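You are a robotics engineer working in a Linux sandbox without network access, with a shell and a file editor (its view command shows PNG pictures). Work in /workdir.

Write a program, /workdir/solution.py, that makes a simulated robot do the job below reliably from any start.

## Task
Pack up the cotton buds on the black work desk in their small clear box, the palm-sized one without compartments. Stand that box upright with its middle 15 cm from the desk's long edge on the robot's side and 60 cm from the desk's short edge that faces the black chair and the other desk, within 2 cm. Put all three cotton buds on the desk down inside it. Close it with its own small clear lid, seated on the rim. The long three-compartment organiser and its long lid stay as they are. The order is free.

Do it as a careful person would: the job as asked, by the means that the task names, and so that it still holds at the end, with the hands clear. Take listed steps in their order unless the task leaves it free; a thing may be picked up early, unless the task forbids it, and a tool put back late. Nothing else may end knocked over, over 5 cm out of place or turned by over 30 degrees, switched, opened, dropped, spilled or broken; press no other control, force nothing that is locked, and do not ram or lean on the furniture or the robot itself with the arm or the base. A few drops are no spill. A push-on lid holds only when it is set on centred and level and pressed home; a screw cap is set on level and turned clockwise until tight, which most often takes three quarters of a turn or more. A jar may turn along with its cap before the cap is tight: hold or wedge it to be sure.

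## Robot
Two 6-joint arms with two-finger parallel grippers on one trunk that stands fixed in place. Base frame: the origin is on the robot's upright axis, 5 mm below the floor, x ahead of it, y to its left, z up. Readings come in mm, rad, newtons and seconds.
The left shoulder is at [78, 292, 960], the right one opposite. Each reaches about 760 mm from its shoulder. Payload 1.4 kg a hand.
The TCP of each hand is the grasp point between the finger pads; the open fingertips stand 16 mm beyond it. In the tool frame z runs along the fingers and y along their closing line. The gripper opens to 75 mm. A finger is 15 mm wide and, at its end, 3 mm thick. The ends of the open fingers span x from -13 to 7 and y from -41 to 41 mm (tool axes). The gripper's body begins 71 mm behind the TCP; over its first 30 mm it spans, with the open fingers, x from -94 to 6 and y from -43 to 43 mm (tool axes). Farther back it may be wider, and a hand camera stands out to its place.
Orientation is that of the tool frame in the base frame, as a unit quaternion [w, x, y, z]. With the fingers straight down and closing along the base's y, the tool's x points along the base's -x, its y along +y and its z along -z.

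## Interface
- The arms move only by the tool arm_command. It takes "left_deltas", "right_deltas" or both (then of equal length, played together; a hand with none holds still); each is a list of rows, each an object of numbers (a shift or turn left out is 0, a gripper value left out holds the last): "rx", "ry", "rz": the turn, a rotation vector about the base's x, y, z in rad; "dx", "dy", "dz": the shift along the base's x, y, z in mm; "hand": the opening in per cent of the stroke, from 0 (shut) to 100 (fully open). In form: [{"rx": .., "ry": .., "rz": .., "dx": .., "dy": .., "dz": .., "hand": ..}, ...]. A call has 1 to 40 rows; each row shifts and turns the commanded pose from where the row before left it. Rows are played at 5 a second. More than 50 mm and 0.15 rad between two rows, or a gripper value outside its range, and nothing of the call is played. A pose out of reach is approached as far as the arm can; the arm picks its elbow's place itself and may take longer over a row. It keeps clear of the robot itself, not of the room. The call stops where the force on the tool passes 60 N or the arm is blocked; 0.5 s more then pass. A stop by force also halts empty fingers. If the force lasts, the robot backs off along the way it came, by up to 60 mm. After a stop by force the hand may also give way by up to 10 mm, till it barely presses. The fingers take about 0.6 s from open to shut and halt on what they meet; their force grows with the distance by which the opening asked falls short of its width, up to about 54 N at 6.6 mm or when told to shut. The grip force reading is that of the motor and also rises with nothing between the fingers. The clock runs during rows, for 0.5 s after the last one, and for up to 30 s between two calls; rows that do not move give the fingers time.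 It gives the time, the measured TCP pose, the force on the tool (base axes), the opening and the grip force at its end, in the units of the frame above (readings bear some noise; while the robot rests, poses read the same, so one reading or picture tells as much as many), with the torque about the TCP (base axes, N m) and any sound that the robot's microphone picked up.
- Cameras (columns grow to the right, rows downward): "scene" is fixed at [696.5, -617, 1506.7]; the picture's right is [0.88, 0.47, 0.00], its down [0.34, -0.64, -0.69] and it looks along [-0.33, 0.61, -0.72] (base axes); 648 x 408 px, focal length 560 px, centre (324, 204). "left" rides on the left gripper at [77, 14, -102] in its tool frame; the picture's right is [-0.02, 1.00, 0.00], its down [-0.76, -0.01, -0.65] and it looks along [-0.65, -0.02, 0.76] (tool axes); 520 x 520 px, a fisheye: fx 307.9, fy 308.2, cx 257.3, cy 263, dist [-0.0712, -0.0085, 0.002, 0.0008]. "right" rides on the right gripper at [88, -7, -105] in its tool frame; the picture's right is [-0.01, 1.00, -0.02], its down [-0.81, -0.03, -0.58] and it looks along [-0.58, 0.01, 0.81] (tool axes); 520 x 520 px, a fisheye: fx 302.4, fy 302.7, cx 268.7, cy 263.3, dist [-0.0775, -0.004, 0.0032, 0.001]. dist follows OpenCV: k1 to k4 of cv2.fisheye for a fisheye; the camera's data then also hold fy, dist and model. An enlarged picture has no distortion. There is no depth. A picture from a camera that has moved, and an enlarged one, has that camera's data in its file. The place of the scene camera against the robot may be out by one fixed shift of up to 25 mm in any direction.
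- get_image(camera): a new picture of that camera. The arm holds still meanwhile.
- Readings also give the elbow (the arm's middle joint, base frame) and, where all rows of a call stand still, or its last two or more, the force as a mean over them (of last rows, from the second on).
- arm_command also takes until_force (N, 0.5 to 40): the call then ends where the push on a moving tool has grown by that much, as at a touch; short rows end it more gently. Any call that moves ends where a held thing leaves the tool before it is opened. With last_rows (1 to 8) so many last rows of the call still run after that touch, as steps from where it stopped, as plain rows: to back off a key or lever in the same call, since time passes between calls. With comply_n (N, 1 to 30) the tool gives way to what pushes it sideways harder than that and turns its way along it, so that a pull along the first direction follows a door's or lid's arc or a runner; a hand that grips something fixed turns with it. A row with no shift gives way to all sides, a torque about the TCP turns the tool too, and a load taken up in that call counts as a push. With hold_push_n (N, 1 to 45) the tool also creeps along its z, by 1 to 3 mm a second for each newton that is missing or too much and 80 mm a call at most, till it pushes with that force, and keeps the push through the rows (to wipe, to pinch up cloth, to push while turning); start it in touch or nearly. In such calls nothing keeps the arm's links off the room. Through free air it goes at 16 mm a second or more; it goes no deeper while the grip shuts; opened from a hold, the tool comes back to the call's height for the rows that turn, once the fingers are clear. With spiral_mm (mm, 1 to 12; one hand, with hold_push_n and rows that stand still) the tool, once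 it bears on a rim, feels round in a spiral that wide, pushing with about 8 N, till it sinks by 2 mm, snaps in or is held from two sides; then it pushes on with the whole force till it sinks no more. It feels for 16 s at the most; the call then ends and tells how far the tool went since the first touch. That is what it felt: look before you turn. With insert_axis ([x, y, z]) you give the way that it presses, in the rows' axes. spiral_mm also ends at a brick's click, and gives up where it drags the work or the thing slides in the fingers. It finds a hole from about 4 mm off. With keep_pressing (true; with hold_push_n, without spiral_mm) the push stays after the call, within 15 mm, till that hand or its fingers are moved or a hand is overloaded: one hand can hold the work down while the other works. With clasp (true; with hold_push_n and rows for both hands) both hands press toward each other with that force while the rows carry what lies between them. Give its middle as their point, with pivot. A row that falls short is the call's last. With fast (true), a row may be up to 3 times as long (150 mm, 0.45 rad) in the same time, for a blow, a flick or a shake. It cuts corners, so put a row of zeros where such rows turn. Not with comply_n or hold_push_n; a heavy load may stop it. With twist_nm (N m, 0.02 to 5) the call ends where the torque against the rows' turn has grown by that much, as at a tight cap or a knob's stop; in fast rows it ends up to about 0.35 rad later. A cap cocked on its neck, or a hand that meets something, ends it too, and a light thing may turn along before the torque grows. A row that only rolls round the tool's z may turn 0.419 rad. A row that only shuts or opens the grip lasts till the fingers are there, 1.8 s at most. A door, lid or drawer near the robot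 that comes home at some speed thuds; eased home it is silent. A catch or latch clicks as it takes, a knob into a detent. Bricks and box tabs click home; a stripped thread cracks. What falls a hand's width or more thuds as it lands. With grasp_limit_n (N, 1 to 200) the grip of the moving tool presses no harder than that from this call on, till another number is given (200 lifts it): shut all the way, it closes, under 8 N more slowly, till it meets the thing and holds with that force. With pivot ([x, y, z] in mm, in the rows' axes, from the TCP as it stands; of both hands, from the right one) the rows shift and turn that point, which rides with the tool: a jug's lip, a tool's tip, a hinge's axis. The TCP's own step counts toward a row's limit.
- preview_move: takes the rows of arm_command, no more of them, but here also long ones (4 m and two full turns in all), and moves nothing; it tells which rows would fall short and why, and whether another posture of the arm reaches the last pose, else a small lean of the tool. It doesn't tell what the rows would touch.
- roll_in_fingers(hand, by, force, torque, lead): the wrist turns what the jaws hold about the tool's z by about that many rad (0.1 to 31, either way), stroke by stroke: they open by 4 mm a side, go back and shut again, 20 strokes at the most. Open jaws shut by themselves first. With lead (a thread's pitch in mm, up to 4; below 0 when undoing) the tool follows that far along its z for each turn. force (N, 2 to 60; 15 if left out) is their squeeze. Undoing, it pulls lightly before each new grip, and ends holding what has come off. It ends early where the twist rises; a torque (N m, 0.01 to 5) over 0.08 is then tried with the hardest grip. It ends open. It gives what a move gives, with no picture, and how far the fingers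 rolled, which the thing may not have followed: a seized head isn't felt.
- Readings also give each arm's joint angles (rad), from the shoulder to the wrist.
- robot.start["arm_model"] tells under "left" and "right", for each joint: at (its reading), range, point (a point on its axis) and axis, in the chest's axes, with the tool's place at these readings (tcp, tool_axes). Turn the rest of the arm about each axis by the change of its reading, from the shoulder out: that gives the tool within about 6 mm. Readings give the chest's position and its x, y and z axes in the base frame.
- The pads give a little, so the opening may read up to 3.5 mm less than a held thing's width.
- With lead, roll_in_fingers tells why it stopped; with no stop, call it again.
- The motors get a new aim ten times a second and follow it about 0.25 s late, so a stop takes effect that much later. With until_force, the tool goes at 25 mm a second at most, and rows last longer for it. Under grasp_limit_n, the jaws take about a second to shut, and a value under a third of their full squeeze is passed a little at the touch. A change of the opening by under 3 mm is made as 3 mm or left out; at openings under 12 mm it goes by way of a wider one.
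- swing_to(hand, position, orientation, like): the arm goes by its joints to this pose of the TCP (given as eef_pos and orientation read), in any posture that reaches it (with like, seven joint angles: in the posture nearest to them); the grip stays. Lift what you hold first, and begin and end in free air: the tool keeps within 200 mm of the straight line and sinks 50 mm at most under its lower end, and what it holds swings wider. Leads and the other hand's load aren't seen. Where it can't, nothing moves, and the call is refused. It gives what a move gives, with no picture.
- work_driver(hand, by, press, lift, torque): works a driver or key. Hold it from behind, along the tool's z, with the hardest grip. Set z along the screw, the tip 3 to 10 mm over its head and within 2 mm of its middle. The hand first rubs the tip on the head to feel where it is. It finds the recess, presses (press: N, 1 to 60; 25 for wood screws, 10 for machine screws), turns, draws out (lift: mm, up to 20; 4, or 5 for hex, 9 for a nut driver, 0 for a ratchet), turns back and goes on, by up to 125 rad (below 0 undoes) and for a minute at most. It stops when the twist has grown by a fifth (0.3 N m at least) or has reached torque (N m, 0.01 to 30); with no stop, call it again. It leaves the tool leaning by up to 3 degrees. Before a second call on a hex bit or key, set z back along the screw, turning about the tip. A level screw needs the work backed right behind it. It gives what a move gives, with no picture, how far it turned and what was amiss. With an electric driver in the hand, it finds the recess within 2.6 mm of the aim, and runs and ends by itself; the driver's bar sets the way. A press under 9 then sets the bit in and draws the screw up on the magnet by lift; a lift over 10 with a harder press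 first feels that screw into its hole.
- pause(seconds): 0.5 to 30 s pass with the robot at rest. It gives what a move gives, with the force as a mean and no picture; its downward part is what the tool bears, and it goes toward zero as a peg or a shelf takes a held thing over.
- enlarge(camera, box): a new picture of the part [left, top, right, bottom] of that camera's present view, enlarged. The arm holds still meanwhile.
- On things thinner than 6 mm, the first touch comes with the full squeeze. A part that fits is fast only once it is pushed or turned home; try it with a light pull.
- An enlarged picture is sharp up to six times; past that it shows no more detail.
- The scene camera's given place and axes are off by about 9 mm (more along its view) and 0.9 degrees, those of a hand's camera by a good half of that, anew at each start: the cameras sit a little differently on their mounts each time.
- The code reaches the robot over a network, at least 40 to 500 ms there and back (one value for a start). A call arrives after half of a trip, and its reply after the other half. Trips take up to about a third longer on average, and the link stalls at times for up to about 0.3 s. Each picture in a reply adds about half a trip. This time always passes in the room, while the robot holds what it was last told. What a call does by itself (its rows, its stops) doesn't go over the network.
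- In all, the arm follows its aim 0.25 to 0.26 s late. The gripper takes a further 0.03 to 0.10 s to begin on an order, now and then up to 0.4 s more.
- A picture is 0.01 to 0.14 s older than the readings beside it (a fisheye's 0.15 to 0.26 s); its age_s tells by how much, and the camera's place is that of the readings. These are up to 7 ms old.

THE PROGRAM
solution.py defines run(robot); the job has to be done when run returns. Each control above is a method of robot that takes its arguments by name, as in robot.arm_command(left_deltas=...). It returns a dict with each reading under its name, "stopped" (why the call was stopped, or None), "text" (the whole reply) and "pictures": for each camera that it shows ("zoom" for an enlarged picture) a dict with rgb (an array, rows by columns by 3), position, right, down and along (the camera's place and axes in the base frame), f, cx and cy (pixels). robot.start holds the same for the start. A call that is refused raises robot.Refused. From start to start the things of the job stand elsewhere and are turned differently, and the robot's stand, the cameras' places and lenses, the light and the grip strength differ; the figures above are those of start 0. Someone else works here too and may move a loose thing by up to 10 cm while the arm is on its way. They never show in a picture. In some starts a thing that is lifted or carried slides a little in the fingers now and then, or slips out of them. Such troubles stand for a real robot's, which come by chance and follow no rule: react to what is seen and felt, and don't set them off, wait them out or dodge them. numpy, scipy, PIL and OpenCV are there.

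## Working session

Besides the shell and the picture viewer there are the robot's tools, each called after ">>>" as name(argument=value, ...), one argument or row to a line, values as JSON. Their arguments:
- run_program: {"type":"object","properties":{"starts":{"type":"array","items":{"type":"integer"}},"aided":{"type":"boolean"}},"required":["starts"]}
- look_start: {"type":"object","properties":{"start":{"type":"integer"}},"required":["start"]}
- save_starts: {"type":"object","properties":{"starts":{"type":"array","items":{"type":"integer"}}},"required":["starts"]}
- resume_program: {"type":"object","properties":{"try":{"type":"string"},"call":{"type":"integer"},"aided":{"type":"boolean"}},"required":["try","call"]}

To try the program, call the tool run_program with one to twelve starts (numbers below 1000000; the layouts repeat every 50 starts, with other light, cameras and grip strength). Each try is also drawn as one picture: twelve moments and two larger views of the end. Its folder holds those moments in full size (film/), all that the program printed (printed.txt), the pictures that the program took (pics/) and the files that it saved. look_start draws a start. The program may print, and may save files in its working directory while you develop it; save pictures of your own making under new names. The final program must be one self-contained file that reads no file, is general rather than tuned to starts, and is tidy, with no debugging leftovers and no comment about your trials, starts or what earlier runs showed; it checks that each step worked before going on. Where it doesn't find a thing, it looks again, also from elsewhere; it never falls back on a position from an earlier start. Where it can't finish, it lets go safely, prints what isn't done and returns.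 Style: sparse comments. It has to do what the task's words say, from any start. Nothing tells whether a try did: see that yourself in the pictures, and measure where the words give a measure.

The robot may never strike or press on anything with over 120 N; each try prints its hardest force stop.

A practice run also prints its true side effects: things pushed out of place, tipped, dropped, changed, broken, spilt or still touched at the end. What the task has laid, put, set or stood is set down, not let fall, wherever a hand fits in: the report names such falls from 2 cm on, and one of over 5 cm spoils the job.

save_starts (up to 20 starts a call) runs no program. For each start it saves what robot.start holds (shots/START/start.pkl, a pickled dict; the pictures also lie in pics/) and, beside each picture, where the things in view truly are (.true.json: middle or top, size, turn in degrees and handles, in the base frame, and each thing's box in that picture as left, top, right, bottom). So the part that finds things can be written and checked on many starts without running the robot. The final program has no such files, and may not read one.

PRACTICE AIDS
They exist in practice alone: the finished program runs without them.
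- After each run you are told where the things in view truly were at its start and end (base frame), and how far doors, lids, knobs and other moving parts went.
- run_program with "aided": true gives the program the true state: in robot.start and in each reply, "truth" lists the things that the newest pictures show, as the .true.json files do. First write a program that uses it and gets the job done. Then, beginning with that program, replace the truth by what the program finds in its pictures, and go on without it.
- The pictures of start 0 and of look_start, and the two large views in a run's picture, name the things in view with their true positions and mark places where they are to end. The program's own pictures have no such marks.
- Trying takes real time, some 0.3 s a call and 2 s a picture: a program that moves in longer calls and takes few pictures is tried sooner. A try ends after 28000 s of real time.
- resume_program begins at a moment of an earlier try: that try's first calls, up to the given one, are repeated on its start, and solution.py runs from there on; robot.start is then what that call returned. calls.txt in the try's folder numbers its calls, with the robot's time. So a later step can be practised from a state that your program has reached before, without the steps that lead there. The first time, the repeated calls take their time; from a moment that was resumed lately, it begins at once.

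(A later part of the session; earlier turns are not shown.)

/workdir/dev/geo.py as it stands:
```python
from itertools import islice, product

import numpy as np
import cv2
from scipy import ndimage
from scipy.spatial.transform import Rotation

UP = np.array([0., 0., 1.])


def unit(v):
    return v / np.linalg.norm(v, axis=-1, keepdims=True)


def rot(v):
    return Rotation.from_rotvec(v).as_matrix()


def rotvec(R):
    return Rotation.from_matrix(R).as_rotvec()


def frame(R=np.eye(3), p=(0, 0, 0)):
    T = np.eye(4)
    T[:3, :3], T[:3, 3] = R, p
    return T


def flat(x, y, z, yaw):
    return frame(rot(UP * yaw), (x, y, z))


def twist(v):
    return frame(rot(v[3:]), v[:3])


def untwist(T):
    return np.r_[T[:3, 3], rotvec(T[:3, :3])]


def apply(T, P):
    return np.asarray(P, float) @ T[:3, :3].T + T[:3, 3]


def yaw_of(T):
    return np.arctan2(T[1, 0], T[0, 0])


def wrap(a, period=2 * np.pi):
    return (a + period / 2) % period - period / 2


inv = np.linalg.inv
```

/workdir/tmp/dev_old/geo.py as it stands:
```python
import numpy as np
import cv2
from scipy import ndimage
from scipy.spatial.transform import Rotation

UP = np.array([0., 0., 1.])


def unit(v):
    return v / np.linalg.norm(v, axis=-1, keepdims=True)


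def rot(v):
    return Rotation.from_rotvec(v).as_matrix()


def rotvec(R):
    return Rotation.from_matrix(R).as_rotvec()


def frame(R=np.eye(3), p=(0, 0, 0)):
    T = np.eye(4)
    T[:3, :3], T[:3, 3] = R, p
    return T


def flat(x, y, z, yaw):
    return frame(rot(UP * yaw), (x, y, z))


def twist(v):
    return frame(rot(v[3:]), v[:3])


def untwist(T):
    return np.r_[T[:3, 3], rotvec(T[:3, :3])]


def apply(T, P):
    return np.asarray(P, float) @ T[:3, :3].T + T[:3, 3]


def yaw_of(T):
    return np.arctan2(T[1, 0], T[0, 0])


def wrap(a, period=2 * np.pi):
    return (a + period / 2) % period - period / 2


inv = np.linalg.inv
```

```bash
cd /workdir && cat dev/world.py
```

```text
from arm import *  #dev


WORK_ZONE = np.array([(240., -480.), (800., 520.)])
LOOKOUTS = [(450, -250), (450, 0), (450, 250), (620, -150), (620, 100), (600, 330)]
ROLLS = (0., 1.4, -1.4)
GOAL = (150., 600., 0.)
FLOOR, SEATED = 4., 15.


class World:
    """What is known about the desk and the things on it, and how to look for them."""

    def __init__(self, robot):
        self.belief = Belief()
        self.belief.set('desk', 750., [15])
        self.belief.set('corner', (330, -550, 0), (100, 200, 0.1))
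        self.arms = self.left, self.right = [Arm(robot, self.belief, name) for name in ('left', 'right')]
        self.scene = Scene(robot, self.belief)
        self.buds, self.packed = [], []
        self.lid_lifted, self.lid_rest = False, np.eye(4)

    @property
    def desk(self):
        return self.belief['desk'][0]

    def place(self, name):
        x, y, yaw = self.belief[name]
        return flat(x, y, self.desk, yaw) @ (self.lid_rest if name == 'lid' else np.eye(4))

    def assume(self, shell, T, doubt=30.):
        self.belief.set(shell.name, (*T[:2, 3], yaw_of(T)), (doubt, doubt, doubt / 60))

    def nearest(self, P):
        return min(self.arms, key=lambda arm: arm.distance(P))

    def move(self, arm, T, opening=None, within=None):
        """Moves an empty hand clear over all things, with the other arm out of the way."""
        (self.left if arm is self.right else self.right).park()
        far = np.linalg.norm(T[:2, 3] - arm.pose[:2, 3]) > 200
        arm.go(T, self.desk + (130 if far else 65), opening, within)

    def peer(self, P, distance, roll=0., arm=None):
        """Brings a hand camera over P and returns its arm, or None if that is out of reach."""
        arm = arm or self.nearest(P)
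        T = arm.vantage(np.array([P[0], P[1], self.desk]), distance, roll)
        if T is None:
            return None
        self.move(arm, T, STROKE)
        return arm

    def lookouts(self, near=None):
        """Yields one camera after another, each set to see a part of the desk."""
        for roll in ROLLS[:2] if near is not None else ():
            if arm := self.peer(near, 320, roll):
                yield arm
        for arm in self.arms:
            arm.park()
        yield self.scene
        for roll, P in product(ROLLS, np.array(LOOKOUTS)):
            if arm := self.peer(P, 330, roll):
                yield arm

    def chart(self, camera, z, step):
        view = camera.look()
        radius = 1000 if camera is self.scene else 330
        return Map(view, z, *np.clip([view.eye[:2] - radius, view.eye[:2] + radius], *WORK_ZONE), step)

    def take_in(self, camera, shell, view, T, info, score):
        """Corrects the belief with the pose T that was fitted in the view, unless the two disagree."""
        floor = np.diag(np.square([.25, .25, .4, .005, .005, .003])) * max(1, 1 + 30 * (0.7 - score)) ** 2
        root = np.linalg.cholesky(inv(inv(info + 1e-6 * np.eye(6)) + floor)).T
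        back = inv(T) @ view.T
        return self.belief.update(camera.states + [shell.name, 'desk'],
                                  lambda: root @ untwist(back @ inv(camera.eye()) @ self.place(shell.name)), 5)

    def sight(self, camera, shell, reach=15., view=None, unknown=False):
        """Looks for the shell within reach (mm) of its believed place and corrects the belief."""
        T = self.place(shell.name)
        view = view or camera.look(apply(T, shell.points), reach + 6)
        if view is None:
            return False
        heights = (0, SEATED + 1) if shell is LID and self.lid_lifted else (0,)
        fits = [recognise(view, shell, flat(*T[:2, 3], self.desk + h, yaw_of(T)), reach) for h in heights]
        S, info, score = max(fits, key=lambda fit: fit[2])
        rest = inv(flat(*S[:2, 3], self.desk, yaw_of(S))) @ S
        raised = len(heights) > 1 and rest[2, 3] > 6
        dbg('see', camera.name, shell.name, score, (S - T)[:2, 3], untwist(rest)[2:5] * (1, 57, 57))
        if score < 0.45:
            return False
        if unknown and not raised:
            box = S if shell is BOX else recognise(view, BOX, S, 10)[0]
            if shows_rim(view, box) != (shell is BOX):
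                return False
        if shell is LID:
            self.lid_rest = rest if raised else np.eye(4)
        if raised or S[:2, 0] @ T[:2, 0] < 0 or not self.take_in(camera, shell, view, S, info, score):
            dbg('   moved', self.belief.misfit)
            self.assume(shell, S)
            if not raised and not self.take_in(camera, shell, view, S, info, score):
                self.assume(shell, T)
                return False
        dbg('   misfit', self.belief.misfit, 'err', err(self, shell))
        return True

    def inspect(self, shell, distance, reach, arm=None, unknown=False):
        """Tries to sight the shell from several sides; returns the arm that saw it, or None."""
        P = self.place(shell.name)[:3, 3]
        arms = (self.peer(P, distance, roll, arm) for roll in ROLLS)
        return next((a for a in arms if a and self.sight(a, shell, reach, unknown=unknown)), None)

    def find(self, shell):
        """Searches the desk for the shell till a hand's camera confirms it."""
        near = self.place(shell.name)[:3, 3] if shell.name in self.belief else None
        refuted = []
        for camera in self.lookouts(near):
            for score, T in match_shell(self.chart(camera, self.desk, 2.5), shell, 4):
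                dbg('cand', camera.name, shell.name, score, T[:2, 3], np.degrees(yaw_of(T)))
                if score > 0.5 and sum(np.linalg.norm(T[:2, 3] - P) < 35 for P in refuted) < 2:
                    self.assume(shell, T, 50)
                    if self.inspect(shell, 280, 55, unknown=True):
                        return
                    refuted.append(T[:2, 3])
        raise GiveUp(f'the {shell.name} was not found')

    def locate(self, shell, arm=None):
        """Takes a close look at the shell, after a search if it is gone. Returns the arm that looks at it."""
        if seer := self.inspect(shell, 190, 22, arm):
            return seer
        self.find(shell)
        if seer := self.inspect(shell, 190, 22) or self.inspect(shell, 280, 22):
            return seer
        raise Setback(f'the {shell.name} was lost from sight')

    def study(self, arm, shell):
        """Sees the shell from several sides, which also calibrates the arm."""
        views = zip((0., 1.2, -1.2, 0.), (260, 200, 200, 170), (50, 30, 30, 15))
        return sum(bool(self.peer(self.place(shell.name)[:3, 3], distance, roll, arm)) and self.sight(arm, shell, reach)
                   for roll, distance, reach in views) >= 2

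    def sight_edge(self, arm, view, axis, P, reach):
        """Takes in the desk's long (axis 0) or short (1) edge, if it shows within reach of where it is expected."""
        m = Map(view, self.desk, P[:2] - 120 - reach, P[:2] + 120 + reach, 2.)
        local = apply(inv(self.place('corner')), m.P)
        allowed = abs(local[..., axis]) < reach
        if axis:
            allowed &= abs(local[..., 0] - 120) < 110
        points = find_edge(m, axis, allowed)
        if points is None:
            dbg('no edge', axis)
            return False
        rays = (points - view.eye) @ view.T[:3, :3]

        def residual():
            eye = inv(self.place('corner')) @ arm.eye()
            d = rays @ eye[:3, :3].T
            return (eye[axis, 3] - d[:, axis] * eye[2, 3] / d[:, 2]) / 2
        ok = self.belief.update(arm.states + ['corner', 'desk'], residual, 5)
        dbg('edge', axis, ok, self.belief.misfit, 'goal err', err(self, None))
        return ok

    def measure_desk(self):
        """Finds the desk's corner on the chair's side, then its edges abreast of the goal."""
        arm = self.right
        for y, roll in product((-470, -580, -360), ROLLS):
            P = np.array([380., y])
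            if self.peer(P, 330, roll, arm):
                view = arm.look()
                if self.sight_edge(arm, view, 0, P, 130) and self.sight_edge(arm, view, 1, P, 200):
                    break
        else:
            raise GiveUp("the desk's corner was not found")
        for axis, spot in ((1, (GOAL[0], 0, 0)), (0, (0, GOAL[1] - 100, 0))):
            P = apply(self.place('corner'), spot)
            if not any(self.peer(P, 220, roll, arm) and self.sight_edge(arm, arm.look(), axis, P, 50) for roll in ROLLS):
                raise GiveUp("the desk's edges could not be measured")

    @property
    def goal(self):
        return apply(self.place('corner'), GOAL)

    def sight_bud(self, camera, T, reach):
        """Pose of the loose bud within reach (mm) of T, or None."""
        T = flat(*T[:2, 3], self.desk + 2, yaw_of(T))
        view = camera.look(apply(T, BUD_ENDS), reach + 22)
        if view is None:
            return None
        m = Map(view, T[2, 3], T[:2, 3] - 60 - reach, T[:2, 3] + 60 + reach, 1.5)
        guesses = sorted((S for _, S in match_buds(m, 3)), key=lambda S: np.linalg.norm(S - T))
        for S in guesses + [T]:
            fit_bud.dbg = ''
            S, score = fit_bud(view, S)
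            dbg('bud', camera.name, score, fit_bud.dbg, buderr(apply(S, BUD_ENDS)))
            if score > 0.3 and BOX.gap(self.place('box'), [S[:3, 3]]) > 0:
                return S
        return None

    def find_buds(self, count, near=None):
        """Searches till that many buds are known to lie outside the box."""
        def is_new(T):
            return all(np.linalg.norm((T - B)[:2, 3]) > (30 if abs(T[:2, 0] @ B[:2, 0]) > 0.95 else 12) for B in self.buds)
        for camera in self.lookouts(near):
            if camera is self.scene:
                self.sight(camera, BOX, 55)
            for score, T in match_buds(self.chart(camera, self.desk + 2, 1.5)):
                if score > 0.25 and is_new(T) and BOX.gap(self.place('box'), [T[:3, 3]]) > 0:
                    dbg('budcand', score, T[:2, 3])
                    T = self.sight_bud(camera, T, 8)
                    if T is not None and is_new(T):
                        self.buds.append(T)
                    if len(self.buds) >= count:
                        return

    def count_packed(self, arm=None):
        """Looks into the box and notes the buds that lie down in it. Returns those that stick out."""
        arm = self.locate(BOX, arm)
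        box = self.place('box')
        buds = buds_within(arm.look(apply(box, BOX.points), 4), shifted(box, (FLOOR + 2) * UP))
        inside = [np.all(abs(apply(inv(box) @ T, BUD_ENDS)[:, :2]) < BOX.size[:2] / 2 - 0.5) for T in buds]
        self.packed = [T for T, ok in zip(buds, inside) if ok]
        dbg('PACKED', inside, [untwist(inv(box) @ T)[[0, 1, 5]] for T in buds]); show('cotton bud', 'cotton bud box')
        return [T for T, ok in zip(buds, inside) if not ok]

    def lid_top(self):
        """Height over the desk of the lid's highest lower corner, and that corner."""
        corners = apply(self.place('lid'), LID.footprint)
        corner = corners[corners[:, 2].argmax()]
        return corner[2] - self.desk, corner

    def lid_seated(self):
        heights = []
        for roll in ROLLS:
            arm = self.peer(self.place('lid')[:3, 3], 190, roll)
            if arm and self.sight(arm, LID, 6) and self.lid_rest[2, 3] > 0:
                heights.append(self.lid_top()[0])
                dbg('SEAT', heights); show()
                if heights[0] < SEATED + 1.8:
                    break
        return bool(heights) and np.median(heights) < SEATED + 2.8
```

```bash
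cd /workdir && cat dev/vis.py
```

```text
from geo import *  #dev


def camera_frame(pic):
    u, _, vt = np.linalg.svd(np.column_stack([pic['right'], pic['down'], pic['along']]))
    return frame(u @ vt, pic['position'])


class View:
    """A picture and the pose T of the camera that took it."""

    def __init__(self, pic, T):
        self.pic, self.T = pic, T
        self.rgb = np.asarray(pic['rgb'], np.float32)
        self.grey = self.rgb.mean(axis=2)
        self.fisheye = pic.get('model') == 'fisheye'
        self.focal = np.array([pic['f'], pic.get('fy', pic['f'])])
        self.centre = np.array([pic['cx'], pic['cy']])

    @property
    def eye(self):
        return self.T[:3, 3]

    def _bend(self, angle):
        return angle * np.polyval(list(self.pic['dist'][::-1]) + [1], angle ** 2)

    def project(self, P):
        c = (np.asarray(P, float) - self.eye) @ self.T[:3, :3]
        xy, z = c[..., :2], c[..., 2:]
        if self.fisheye:
            r = np.linalg.norm(xy, axis=-1, keepdims=True) + 1e-9
            xy = xy / r * self._bend(np.minimum(np.arctan2(r, z), 1.4))
        else:
            xy = xy / np.maximum(z, 1e-3)
        return xy * self.focal + self.centre

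    def rays(self, uv):
        xy = (np.asarray(uv, float) - self.centre) / self.focal
        r = np.linalg.norm(xy, axis=-1, keepdims=True) + 1e-9
        angles = np.linspace(0, 1.4, 400)
        a = np.interp(r, self._bend(angles), angles) if self.fisheye else np.arctan(r)
        return np.concatenate([xy / r * np.sin(a), np.cos(a)], axis=-1) @ self.T[:3, :3].T

    def inside(self, uv, margin=2):
        h, w = self.grey.shape
        ok = np.all((uv >= margin) & (uv <= np.array([w, h]) - 1 - margin), axis=-1)
        if self.fisheye:
            ok &= np.linalg.norm((uv - self.centre) / self.focal, axis=-1) < 0.9
        return ok

    def pixel_mm(self, P):
        return np.linalg.norm(P - self.eye) / self.focal[0]

    def sample(self, P, image, blur_mm=0.):
        """Picture values at a 2-D grid of points, and which of them are in sight."""
        uv = self.project(P)
        sigma = blur_mm / self.pixel_mm(P.reshape(-1, 3).mean(axis=0))
        if sigma > 0.5:
            image = cv2.GaussianBlur(image, (0, 0), sigma)
        pix = np.clip(uv, -9, 9999).astype(np.float32)
        values = cv2.remap(image, pix, None, cv2.INTER_LINEAR, borderMode=cv2.BORDER_REPLICATE)
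        return values, self.inside(uv)


def ring(length, width, radius, z):
    points = []
    for k, (sx, sy) in enumerate(((1, 1), (-1, 1), (-1, -1), (1, -1))):
        a = (k + np.linspace(0, 1, 5)) * np.pi / 2
        points.append(np.c_[sx * (length / 2 - radius) + radius * np.cos(a),
                            sy * (width / 2 - radius) + radius * np.sin(a), np.full(5, z)])
    return np.vstack(points)


class Shell:
    """Outer shape of the box or lid: rounded rectangles stacked over the middle of its foot."""

    def __init__(self, name, size, rings):
        self.name, self.size = name, np.array(size, float)
        self.points = np.vstack([ring(*r) for r in rings])
        self.footprint = np.array(list(product(*np.linspace(-self.size[:2], self.size[:2], 7).T / 2, [0])))

    def gap(self, T, points):
        """Level distance from the shell at T to the nearest of the points."""
        outside = abs(apply(inv(T), points)[:, :2]) - self.size[:2] / 2
        return np.linalg.norm(np.maximum(outside, 0), axis=1).min(initial=999)


BOX = Shell('box', (88, 60, 20), [(85.6, 57.6, 2.8, 0), (88, 60, 4, 1.2), (88, 60, 4, 18.8), (85.6, 57.6, 2.8, 20)])
LID = Shell('lid', (95, 67, 9), [(92.7, 64.9, 4.2, 0), (94.7, 66.9, 5.2, 0.7), (94.7, 66.9, 5.2, 6.3),
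                                 (93.1, 65.3, 4.4, 8.2), (89.4, 61.6, 2.5, 9)])


def outline(shell, T, eye, spacing=1.5):
    """Points on the silhouette as seen from eye, with its tangents and outward normals."""
    P = apply(T, shell.points)
    w = unit(P.mean(axis=0) - eye)
    u = unit(np.cross(w, T[:3, 0] + 0.3 * T[:3, 1]))
    rel = (P - eye) @ np.column_stack([u, np.cross(w, u), w])
    hull = P[cv2.convexHull(np.float32(1e3 * rel[:, :2] / rel[:, 2:]), returnPoints=False)[:, 0]]
    hull = np.vstack([hull, hull[:1]])
    arc = np.r_[0, np.cumsum(np.linalg.norm(np.diff(hull, axis=0), axis=1))]
    s = np.arange(spacing / 2, arc[-1], spacing)
    k = np.searchsorted(arc, s) - 1
    tangent = unit(hull[k + 1] - hull[k])
    X = hull[k] + tangent * (s - arc[k])[:, None]
    normal = unit(np.cross(tangent, X - eye))
    return X, tangent, normal * np.sign(np.sum(normal * (X - P.mean(axis=0)), axis=1))[:, None]


class Map:
    """A picture laid flat on the plane at height z; rows run along y, columns along x."""

    def __init__(self, view, z, lo, hi, step):
        self.view, self.z, self.lo, self.step = view, z, np.array(lo, float), step
        x, y = np.meshgrid(np.arange(lo[0], hi[0], step), np.arange(lo[1], hi[1], step))
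        self.P = np.dstack([x, y, np.full_like(x, z, float)])
        self.rgb, self.valid = view.sample(self.P, view.rgb, 0.45 * step)
        self.grey = self.rgb.mean(axis=2)

    def at(self, image, xy):
        pix = ((xy - self.lo) / self.step).astype(np.float32)
        return cv2.remap(image, pix, None, cv2.INTER_LINEAR)


def stroke(length, angle):
    """Kernel that averages along a line through its middle."""
    n = int(length / 2) + 2
    x, y = np.meshgrid(np.arange(-n, n + 1.), np.arange(-n, n + 1.))
    along, across = x * np.cos(angle) + y * np.sin(angle), y * np.cos(angle) - x * np.sin(angle)
    k = np.clip(1 - abs(across), 0, 1) * np.clip(length / 2 - abs(along), 0, 1)
    return np.float32(k / k.sum())


def peaks(score, radius, count, least):
    rows, cols = np.nonzero((score == ndimage.maximum_filter(score, int(2 * radius) + 1)) & (score > least))
    order = np.argsort(-score[rows, cols])[:count]
    return list(zip(rows[order], cols[order]))


def match_shell(m, shell, count=3, yaws=np.radians(np.arange(0, 180, 3))):
    """Rough poses at which all four sides of the shell lie on edges of the map, best first."""
    level = np.log(cv2.GaussianBlur(m.grey, (0, 0), 0.8) + 15)
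    gx, gy = (cv2.Sobel(level, cv2.CV_32F, a, 1 - a, scale=1 / 8) for a in (1, 0))
    known = cv2.erode(np.uint8(m.valid), np.ones((5, 5))) > 0
    strength = np.hypot(gx, gy) + 1e-6
    weight = np.tanh(strength / 0.03)
    eye, xy = m.view.eye, m.P[..., :2]
    lift = (eye[2] - m.z) / (eye[2] - m.z - shell.size[2] + 0.5)
    best, best_yaw = np.zeros_like(gx), np.zeros_like(gx)
    for yaw in yaws:
        sides = []
        for k in range(4):
            a = yaw + k * np.pi / 2
            n = np.array([np.cos(a), np.sin(a)])
            inward = -(gx * n[0] + gy * n[1]) / strength
            edge = np.where(known, weight * inward ** 8 * np.where(inward > 0, 1, 0.4), 0.2).astype(np.float32)
            line = cv2.filter2D(edge, -1, stroke((shell.size[1 - k % 2] - 8) / m.step, a + np.pi / 2))
            foot = xy + n * (shell.size[k % 2] / 2 - 0.5)
            top = eye[:2] + (foot - eye[:2]) * lift
            sides.append(m.at(line, np.where(((top - foot) @ n > 0)[..., None], top, foot)))
        score = np.prod(np.maximum(sides, 0) + 0.1, axis=0) ** 0.25 - 0.1
        best_yaw[score > best] = yaw
        best = np.maximum(best, score)
    return [(best[p], flat(*m.P[p], best_yaw[p])) for p in peaks(best * m.valid, 12 / m.step, count, 0.25)]


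def edge_evidence(view, X, tangent, normal, reach):
    """For each silhouette point: how much each offset along its normal looks like the outermost edge."""
    pixel = view.pixel_mm(X.mean(axis=0))
    sigma = max(0.3, 0.7 * pixel)
    ds = sigma / 3
    s = np.arange(-reach - 1, reach + 4, ds)
    P = X[:, None] + s[:, None] * normal[:, None]
    runs = [view.sample(P + t * tangent[:, None], view.grey, 0.2) for t in np.linspace(-1.2, 1.2, 7)]
    level = np.log(np.mean([r[0] for r in runs], axis=0) + 15)
    seen = runs[3][1][:, abs(s) < reach + 1].all(axis=1)
    rise = -ndimage.gaussian_filter1d(level, 3, axis=1, order=1, mode='nearest') * 7.5
    rise = np.where(rise > 0, rise, -0.5 * rise)
    gap, span = 9, max(3, int(2.5 / ds))
    beyond = ndimage.maximum_filter1d(rise, span, axis=1, mode='nearest')
    beyond = ndimage.shift(beyond, (0, -gap - span // 2), order=0, mode='nearest')
    crest = rise / (ndimage.maximum_filter1d(rise, 9, axis=1) + 1e-6)
    evidence = np.tanh(rise / 0.06) * crest ** 4 / (1 + (beyond / 0.07) ** 2)
    keep = abs(s) <= reach
    return s[keep], evidence[:, keep], seen


def fit_shell(view, shell, T, spread=(8, 8, 5, .05, .05, .1)):
    """Refines the pose T on the silhouette. Returns it with its information matrix and a score in 0..1."""
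    prior = np.diag(1 / np.square(spread, dtype=float))
    start, pixel = T, view.pixel_mm(T[:3, 3])
    for width in (2.5, 1.6, 1.0, 0.6, 0.4, 0.3):
        width = max(width, 0.6 * pixel)
        X, tangent, normal = outline(shell, T, view.eye)
        s, evidence, seen = edge_evidence(view, X, tangent, normal, 1 + 2.5 * width)
        n, r = normal @ T[:3, :3], apply(inv(T), X)
        A = np.c_[n, np.cross(r, n)]
        away, step = untwist(inv(start) @ T), np.zeros(6)
        for _ in range(8):
            like = evidence * np.exp(-0.5 * ((s - (A @ step)[:, None]) / width) ** 2)
            support = like.max(axis=1) * seen
            offset = (like ** 2 @ s) / (np.sum(like ** 2, axis=1) + 1e-12)
            w = support / (8 * width ** 2)
            info = A.T @ (A * w[:, None])
            step = np.linalg.solve(info + prior, A.T @ (w * offset) - prior @ away)
        T = T @ twist(step)
    fit_shell.dbg = X, normal, offset - A @ step, support, seen
    return T, info, support.sum() / max(seen.sum(), 0.7 * len(seen))


def recognise(view, shell, T, reach):
    """The best fit of the shell within reach (mm) of T; a wide reach takes in all turns."""
    m = Map(view, T[2, 3], T[:2, 3] - 65 - reach, T[:2, 3] + 65 + reach, 2.)
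    yaws = yaw_of(T) + np.radians(np.arange(-90, 90, 3) if reach > 20 else np.arange(-12, 13, 3))
    fits = [fit_shell(view, shell, fit_shell(view, shell, S)[0]) for _, S in match_shell(m, shell, 2, yaws)]
    return max(fits, key=lambda fit: fit[2], default=(T, None, 0.))


def shows_rim(view, T):
    """Whether the thin bright line of an open box's rim runs round the box pose T."""
    s, ridges = np.arange(-3.6, 3.7, 0.2), []
    for k in range(4):
        x, y = np.meshgrid(BOX.size[k % 2] / 2 - 1.2 + s, np.linspace(-0.4, 0.4, 120) * BOX.size[1 - k % 2])
        grey, _ = view.sample(apply(T @ flat(0, 0, BOX.size[2], k * np.pi / 2), np.dstack([x, y, 0 * x])), view.grey, 0.2)
        level = np.log(grey.reshape(6, 20, -1).mean(axis=1) + 15)
        sides = np.maximum(level[:, s < -1.3].mean(axis=1), level[:, s > 1.3].mean(axis=1))
        ridges.append(level[:, abs(s) < 1].max(axis=1) - sides)
    dbg('   rim', np.median(ridges))
    return np.median(ridges) > 0.06


BUD_LENGTH = 73.
BUD_ENDS = np.array([(-BUD_LENGTH / 2, 0, 0), (BUD_LENGTH / 2, 0, 0)])


def match_buds(m, count=6):
    """Rough poses of bright, thin strokes as long as a bud, best first."""
    level = np.log(m.grey + 25)
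    width = 2 * int(5 / m.step) + 1
    disc = cv2.getStructuringElement(cv2.MORPH_ELLIPSE, (width, width))
    ridge = np.tanh(cv2.morphologyEx(level, cv2.MORPH_TOPHAT, disc) / 0.6) * m.valid
    xy = m.P[..., :2]
    best, best_yaw = np.zeros_like(ridge), np.zeros_like(ridge)
    for yaw in np.radians(np.arange(0, 180, 3)):
        u = np.array([np.cos(yaw), np.sin(yaw)])
        line = cv2.filter2D(ridge, -1, stroke(14 / m.step, yaw))
        on = np.min([m.at(line, xy + u * s) for s in (-26, -13, 0, 13, 26)], axis=0)
        past = np.mean([m.at(line, xy + u * s) for s in (-52, 52)], axis=0)
        beside = np.mean([m.at(line, xy + u * s + u[::-1] * (-t, t)) for s in (-13, 13) for t in (-6, 6)], axis=0)
        score = on - 0.7 * past - beside
        best_yaw[score > best] = yaw
        best = np.maximum(best, score)
    return [(best[p], flat(*m.P[p], best_yaw[p])) for p in peaks(best, 12 / m.step, count, 0.12)]


def patch(view, T, s, t):
    """Brightness and warmth of colour on T's plane, at s along its x (columns) and t along its y (rows)."""
    rgb, seen = view.sample(apply(T, np.dstack(np.meshgrid(s, t, 0.))), view.rgb)
    rgb = cv2.GaussianBlur(rgb, (0, 0), 1.5)
    return rgb.mean(axis=2), np.log((rgb[..., 0] + 15) / (rgb[..., 2] + 15)), seen


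def over_ground(strip):
    return np.maximum(strip - np.maximum(np.median(strip[:8], axis=0), np.median(strip[-8:], axis=0)), 0)


def run_through(mask, k):
    labels, _ = ndimage.label(ndimage.binary_closing(mask, np.ones(7)))
    return (labels == labels[k]) & (labels > 0)


def fit_bud(view, T):
    """Pose of the bud that lies near T, on T's plane, and a score in 0..1 for its looks."""
    s, t = np.arange(-58, 58, 0.25), np.arange(-7, 7.1, 0.25)
    for _ in range(3):
        grey, warmth, seen = patch(view, T, s, t)
        excess = over_ground(np.sqrt(grey))
        height = excess[abs(t) < 4].max(axis=0)
        typical = np.median(height[abs(s) < 25])
        run = run_through(height > 0.33 * typical, len(s) // 2)
        if typical < 0.6 or run.sum() < 160:
            return T, 0.
        mass = np.maximum(excess - 0.4 * height, 0)[:, run] + 1e-9
        slope, offset = np.polyfit(s[run], t @ mass / mass.sum(axis=0), 1)
        a, b = s[run][[0, -1]]
        T = T @ flat((a + b) / 2, offset + slope * (a + b) / 2, 0, np.arctan(slope))
    if not seen[len(t) // 2, (s > a - 2) & (s < b + 2)].all():
        return T, 0.
    width, core = excess.sum(axis=0) / (height + 1e-6), warmth[abs(t) < 0.8].mean(axis=0)
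    heads, stick = [abs(s - c) < 2.5 for c in (a + 6.5, b - 6.5)], abs(s - (a + b) / 2) < 15
    thicker = min(width[h].mean() for h in heads) / np.median(width[stick])
    paler = np.median(core[stick]) - max(core[h].mean() for h in heads)
    fit_bud.dbg = b - a, thicker, paler, typical
    marks = (1.4 - abs(b - a - BUD_LENGTH - 2) / 12, (thicker - 1) / 0.3, 0.4 + paler / 0.1)
    return T, float(np.prod(np.clip(marks, 0, 1)))


def find_bud_end(view, T):
    """Where on T's x axis the bright stroke ends that runs from T toward -x, or None without a stroke."""
    s, t = np.arange(-62, -8, 0.25), np.arange(-9, 9.1, 0.25)
    height = over_ground(np.sqrt(patch(view, T, s, t)[0]))[abs(t) < 5].max(axis=0)
    typical = np.median(height[s > -22])
    run = run_through(height > 0.4 * typical, np.searchsorted(s, -15))
    dbg('   stick', typical)
    return s[run][0] if run.any() and typical > 0.9 else None


def buds_within(view, T):
    """Poses of the buds on the plane T of the box's floor, told by their wooden sticks."""
    s, t = np.arange(-38, 38, 0.3), np.arange(-28, 28, 0.3)
    _, warmth, _ = patch(view, T, s, t)
    wood = np.dstack(np.meshgrid(s, t))[warmth > np.median(warmth) + 0.08]
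    left, found = wood, []
    while len(left) > 500 and len(found) < 3:
        votes = []
        for yaw in np.radians(np.arange(-60, 61, 1.5)):
            counts = np.histogram(left @ (-np.sin(yaw), np.cos(yaw)), np.arange(-30, 30, 0.3))[0]
            counts = np.convolve(counts, np.ones(9), 'same')
            votes.append((counts.max(), yaw, 0.3 * counts.argmax() - 29.85))
        count, yaw, offset = max(votes)
        dbg('   wood', count, np.degrees(yaw), offset)
        if count < 500:
            break
        along, across = rot(UP * yaw)[:2, :2].T
        middle = np.percentile(wood[abs(wood @ across - offset) < 1] @ along, (4, 96)).mean()
        found.append(T @ flat(*(middle * along + offset * across), 0, yaw))
        left = left[abs(left @ across - offset) > 2]
    return found


def find_tip(view, near):
    """Pixel of the end of the dark finger that is expected at near (view and near in the tool's frame)."""
    grey = cv2.GaussianBlur(view.grey, (0, 0), 1.5)
    dark = np.percentile(grey, 4)
    pixel = view.pixel_mm(near)
    size = 2 * int(0.6 / pixel) + 1
    outward = unit(np.diff(view.project([near, near + UP]), axis=0)[0])
    tips = []
    for factor in (1.4, 1.7, 2.0):
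        mask = cv2.morphologyEx(np.uint8(grey < dark * factor + 3), cv2.MORPH_OPEN,
                                cv2.getStructuringElement(cv2.MORPH_ELLIPSE, (size, size)))
        labels, count = ndimage.label(mask)
        if not count:
            continue
        pix = np.argwhere(labels == 1 + np.argmax(np.bincount(labels.ravel())[1:]))[:, ::-1]
        reach = pix @ outward
        end = pix[reach > reach.max() - 1 / pixel].mean(axis=0)
        tips.append(end + outward * (reach.max() - end @ outward))
    return np.median(tips, axis=0) if tips else None


def find_edge(m, axis, allowed):
    """Two points on the straight border where, going up the axis (0: x, 1: y), the wood-coloured floor
    gives way to the grey desk. Only the allowed part of the map counts."""
    smooth = cv2.GaussianBlur(m.rgb, (0, 0), 0.7)
    warmth = np.log((smooth[..., 0] + 4) / (smooth[..., 2] + 4))
    warm = np.clip((warmth - np.percentile(warmth[m.valid], 25) - 0.08) / 0.2, 0, 1)
    warm, valid, allowed, P = (np.moveaxis(a, 1 - axis, 1) for a in (warm, m.valid, allowed, m.P))
    n = int(16 / m.step)
    step = ndimage.correlate1d(warm, np.r_[np.ones(n), -np.ones(n)] / n, axis=1)
    step *= ndimage.minimum_filter1d(valid, 2 * n, axis=1, mode='constant') & allowed
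    rows, cols = np.nonzero((step > 0.55) & (step == ndimage.maximum_filter1d(step, 2 * n, axis=1)))
    if len(rows) * m.step < 80:
        return None
    votes = [np.bincount(np.int32((cols - s * rows + 200) / 2)) for s in np.arange(-0.2, 0.2, 0.005)]
    k = np.argmax([v.max() for v in votes])
    line = (0.005 * k - 0.2, 2 * np.argmax(votes[k]) - 199)
    for tolerance in (2.5, 1.5):
        on = abs(cols - np.polyval(line, rows)) < tolerance
        line = np.polyfit(rows[on], cols[on], 1)
    if on.sum() * m.step < 80:
        return None
    ends = np.percentile(rows[on], (10, 90))
    across = np.eye(3)[axis] * m.step
    return np.array([P[int(r), 0] + across * (np.polyval(line, int(r)) - 0.5) for r in ends])
```

```bash
cd /workdir && cat dev/geo.py dev/rec.py dev/x.py build.sh tmp/last.sh tmp/lm.py tmp/rp.py tmp/dr.py; cat resume.txt; cat args.txt
```

```text
from itertools import islice, product

import numpy as np
import cv2
from scipy import ndimage
from scipy.spatial.transform import Rotation

UP = np.array([0., 0., 1.])


def unit(v):
    return v / np.linalg.norm(v, axis=-1, keepdims=True)


def rot(v):
    return Rotation.from_rotvec(v).as_matrix()


def rotvec(R):
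    return Rotation.from_matrix(R).as_rotvec()


def frame(R=np.eye(3), p=(0, 0, 0)):
    T = np.eye(4)
    T[:3, :3], T[:3, 3] = R, p
    return T


def flat(x, y, z, yaw):
    return frame(rot(UP * yaw), (x, y, z))


def twist(v):
    return frame(rot(v[3:]), v[:3])


def untwist(T):
    return np.r_[T[:3, 3], rotvec(T[:3, :3])]


def apply(T, P):
    return np.asarray(P, float) @ T[:3, :3].T + T[:3, 3]


def yaw_of(T):
    return np.arctan2(T[1, 0], T[0, 0])


def wrap(a, period=2 * np.pi):
    return (a + period / 2) % period - period / 2


inv = np.linalg.inv


import pickle as _pickle, os as _os
LOG = []
_OUT = []
VIEWS = []
def dbg(*a):
    np.set_printoptions(precision=2, suppress=True, linewidth=200)
    _OUT.append('[%d] ' % (len(LOG) - 1) + ' '.join(str(round(float(v), 2)) if isinstance(v, (float, np.floating)) else str(v) for v in a))
class EndOfLog(BaseException): pass
class Rec:
    def __init__(s, robot, old=()):
        s.r = robot; s.old = old; s.start = old[0][2] if old else robot.start
        s.Refused = robot.Refused if robot else RuntimeError; LOG.append(('start', {}, s.start))
    def __getattr__(s, n):
        def f(**k):
            if len(LOG) < len(s.old):
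                m, _, out = s.old[len(LOG)]
                if m != n: dbg('REPLAY DIFFERS', n, m); raise EndOfLog
            elif s.r is None: raise EndOfLog
            else: out = getattr(s.r, n)(**k)
            LOG.append((n, k, out))
            if out.get('stopped'): dbg('STOP', out['stopped'])
            if 'out of reach' in out['text']: dbg('REACH', [l for l in out['text'].split('\n') if 'out of reach' in l][0][:260])
            return out
        return f
def truth(name):
    for n, k, r in LOG[::-1]:
        t = [t for t in r.get('truth', []) if t['name'] == name]
        if t: return t
    return []
def offline(name):
    del LOG[:], _OUT[:], VIEWS[:]
    try: _run(Rec(None, _pickle.load(open('/workdir/runs/%s/log.pkl' % name, 'rb'))))
    except EndOfLog: pass
    return _OUT
def run(robot):
    old = ()
    if robot.start['t'] > 0.5:
        name, call = open('/workdir/resume.txt').read().split()
        old = _pickle.load(open('/workdir/runs/%s/log.pkl' % name, 'rb'))[:int(call) + 1]
    try: _run(Rec(robot, old))
    finally:
        _pickle.dump(LOG, open('log.pkl', 'wb')); _pickle.dump({i: v.T for i, v in VIEWS}, open('views.pkl', 'wb')); open('dbg.txt', 'w').write('\n'.join(_OUT) + '\n')
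NAMES = {'box': 'cotton bud box', 'lid': 'cotton bud box lid', 'closed box': 'cotton bud box lid'}
def tpose(name, k=0):
    t = truth(name)[k]
    return flat(*t['centre'][:2], t['foot_top_z'][0], np.radians(t['yaw']))
def show(*names):
    for n in names or ('cotton bud box', 'cotton bud box lid'):
        for t in truth(n): dbg('TRUE', n[7:], t['centre'], t['yaw'], t['tilt'], t['foot_top_z'])
def true_goal():
    t = truth('work desk')[0]; a = np.radians(t['yaw']); u = np.array([np.cos(a), np.sin(a)]); v = np.array([-u[1], u[0]])
    return np.array(t['top'][:2]) + u * (t['size'][0] / 2 - 600) - v * (t['size'][1] / 2 - 150)
def err(w, shell):
    if not truth('work desk'): return ''
    if shell is None: return w.goal[:2] - true_goal()
    if not truth(NAMES[shell.name]): return ''
    T = tpose(NAMES[shell.name]); P = w.place(shell.name)
    return np.r_[(P - T)[:3, 3], np.degrees(wrap(yaw_of(P) - yaw_of(T), np.pi))]
def buderr(ends):
    if ends is None or not truth('cotton bud'): return ''
    return min((ends.mean(axis=0)[:2] - t['centre'][:2] for t in truth('cotton bud')), key=np.linalg.norm)
def verdict(job):
    if not truth('work desk'): return
    job.scene.look(); B, Ld = truth('cotton bud box')[0], truth('cotton bud box lid')[0]; T = tpose('cotton bud box')
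    n = sum(BOX.gap(T, [t['centre']]) == 0 for t in truth('cotton bud'))
    print('VERDICT goal', (T[:2, 3] - true_goal()).round(), 'buds', n, 'lid', np.subtract(Ld['centre'], B['centre']), Ld['tilt'], 'setbacks', sum('SETBACK' in l for l in _OUT), 'sets', sum('] ON' in l for l in _OUT), 'presses', sum('PRESS' in l for l in _OUT))
#!/bin/bash
# usage: build.sh part... ; development build with the call recorder
cd /workdir/dev; cat geo.py vis.py arm.py world.py "$@" | grep -v '#dev$' | sed 's/^def run(robot)/def _run(robot)/' > ../solution.py; cat rec.py >> ../solution.py; python3 -m py_compile ../solution.py
#!/bin/bash
d=$(ls -d /workdir/runs/${2:-*} | tail -1); echo $d; awk -v n=${1:-0} -v m=${3:-9999} '{i=substr($1,2)+0; if(i>=n && i<=m) print}' $d/dbg.txt | grep -v -e "] go " -e "] tip " | sed 's/np.float[0-9]*//g; s/\(\.[0-9][0-9]\)[0-9]*/\1/g; s/  */ /g' | cut -c1-200
# lm.py run cols scale idx...
import sys, cv2, numpy as np, pickle, glob
d=sorted(glob.glob('runs/%s*'%sys.argv[1]))[0]
L=pickle.load(open(d+'/log.pkl','rb')); cols=int(sys.argv[2]); sc=float(sys.argv[3]); ims=[]
for a in sys.argv[4:]:
    g=1
    if a.endswith('g'): a=a[:-1]; g=.6
    p=list(L[int(a)][2]['pictures'].values())[0]
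    im=p['rgb'] if isinstance(p['rgb'],np.ndarray) else cv2.imdecode(np.frombuffer(p['rgb'],np.uint8),1)
    im=np.uint8((im[:,:,::-1]/255.)**g*255)
    im=cv2.resize(im,None,fx=sc,fy=sc,interpolation=cv2.INTER_AREA); cv2.putText(im,a,(3,14),0,.5,(0,255,255),1); ims.append(im)
H=max(i.shape[0] for i in ims); W=max(i.shape[1] for i in ims)
ims=[cv2.copyMakeBorder(i,0,H-i.shape[0],0,W-i.shape[1],0) for i in ims]
while len(ims)%cols: ims.append(np.zeros_like(ims[0]))
cv2.imwrite('tmp/a.png',np.vstack([np.hstack(ims[i:i+cols]) for i in range(0,len(ims),cols)]))
# replay a run with its own solution, cache the views
import sys,pickle,os,importlib.util
sys.path[:0]=['/workdir/dev','/workdir/tmp']
def views(run,upto=None):
    import vis
    c=f'/tmp/views_{run}.pkl'
    if not os.path.exists(c):
        f=f'/workdir/runs/{run}/views.pkl'
        if os.path.exists(f): V=pickle.load(open(f,'rb'))
        else:
            spec=importlib.util.spec_from_file_location('sol',f'/workdir/runs/{run}/solution.py'); m=importlib.util.module_from_spec(spec); spec.loader.exec_module(m)
            m.offline(run); V={i:v.T for i,v in m.VIEWS}
        pickle.dump(V,open(c,'wb'))
    V=pickle.load(open(c,'rb')); L=pickle.load(open(f'/workdir/runs/{run}/log.pkl','rb'))
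    return {i:vis.View(list(L[i][2]['pictures'].values())[0],T) for i,T in V.items()},L
import numpy as np, cv2
def overlay(v,dbgs,gain=.7,size=None,txt=''):
    im=np.uint8(np.clip((v.rgb[:,:,::-1]/255)**gain*300,0,255)).copy(); k=1 if size is None else size/max(im.shape)
    im=cv2.resize(im,None,fx=k,fy=k,interpolation=cv2.INTER_CUBIC)
    for X,n,off,sup,seen in dbgs:
        for p,s in list(zip((v.project(X)+.5)*k-.5,sup))[::2]: cv2.circle(im,tuple(np.int32(p*16)),14,(0,int(255*min(1,s*1.5)),int(255*(1-min(1,s*1.5)))),-1,cv2.LINE_AA,4)
    cv2.putText(im,txt,(3,14),0,.5,(0,255,255),1); return im
def save(ims,cols,path='/workdir/tmp/a.png'):
    H=max(i.shape[0] for i in ims); W=max(i.shape[1] for i in ims)
    ims=[cv2.copyMakeBorder(i,0,H-i.shape[0],0,W-i.shape[1],0) for i in ims]
    while len(ims)%cols: ims.append(np.zeros_like(ims[0]))
    cv2.imwrite(path,np.vstack([np.hstack(ims[i:i+cols]) for i in range(0,len(ims),cols)]))
013_start13 50
(0,1)
```

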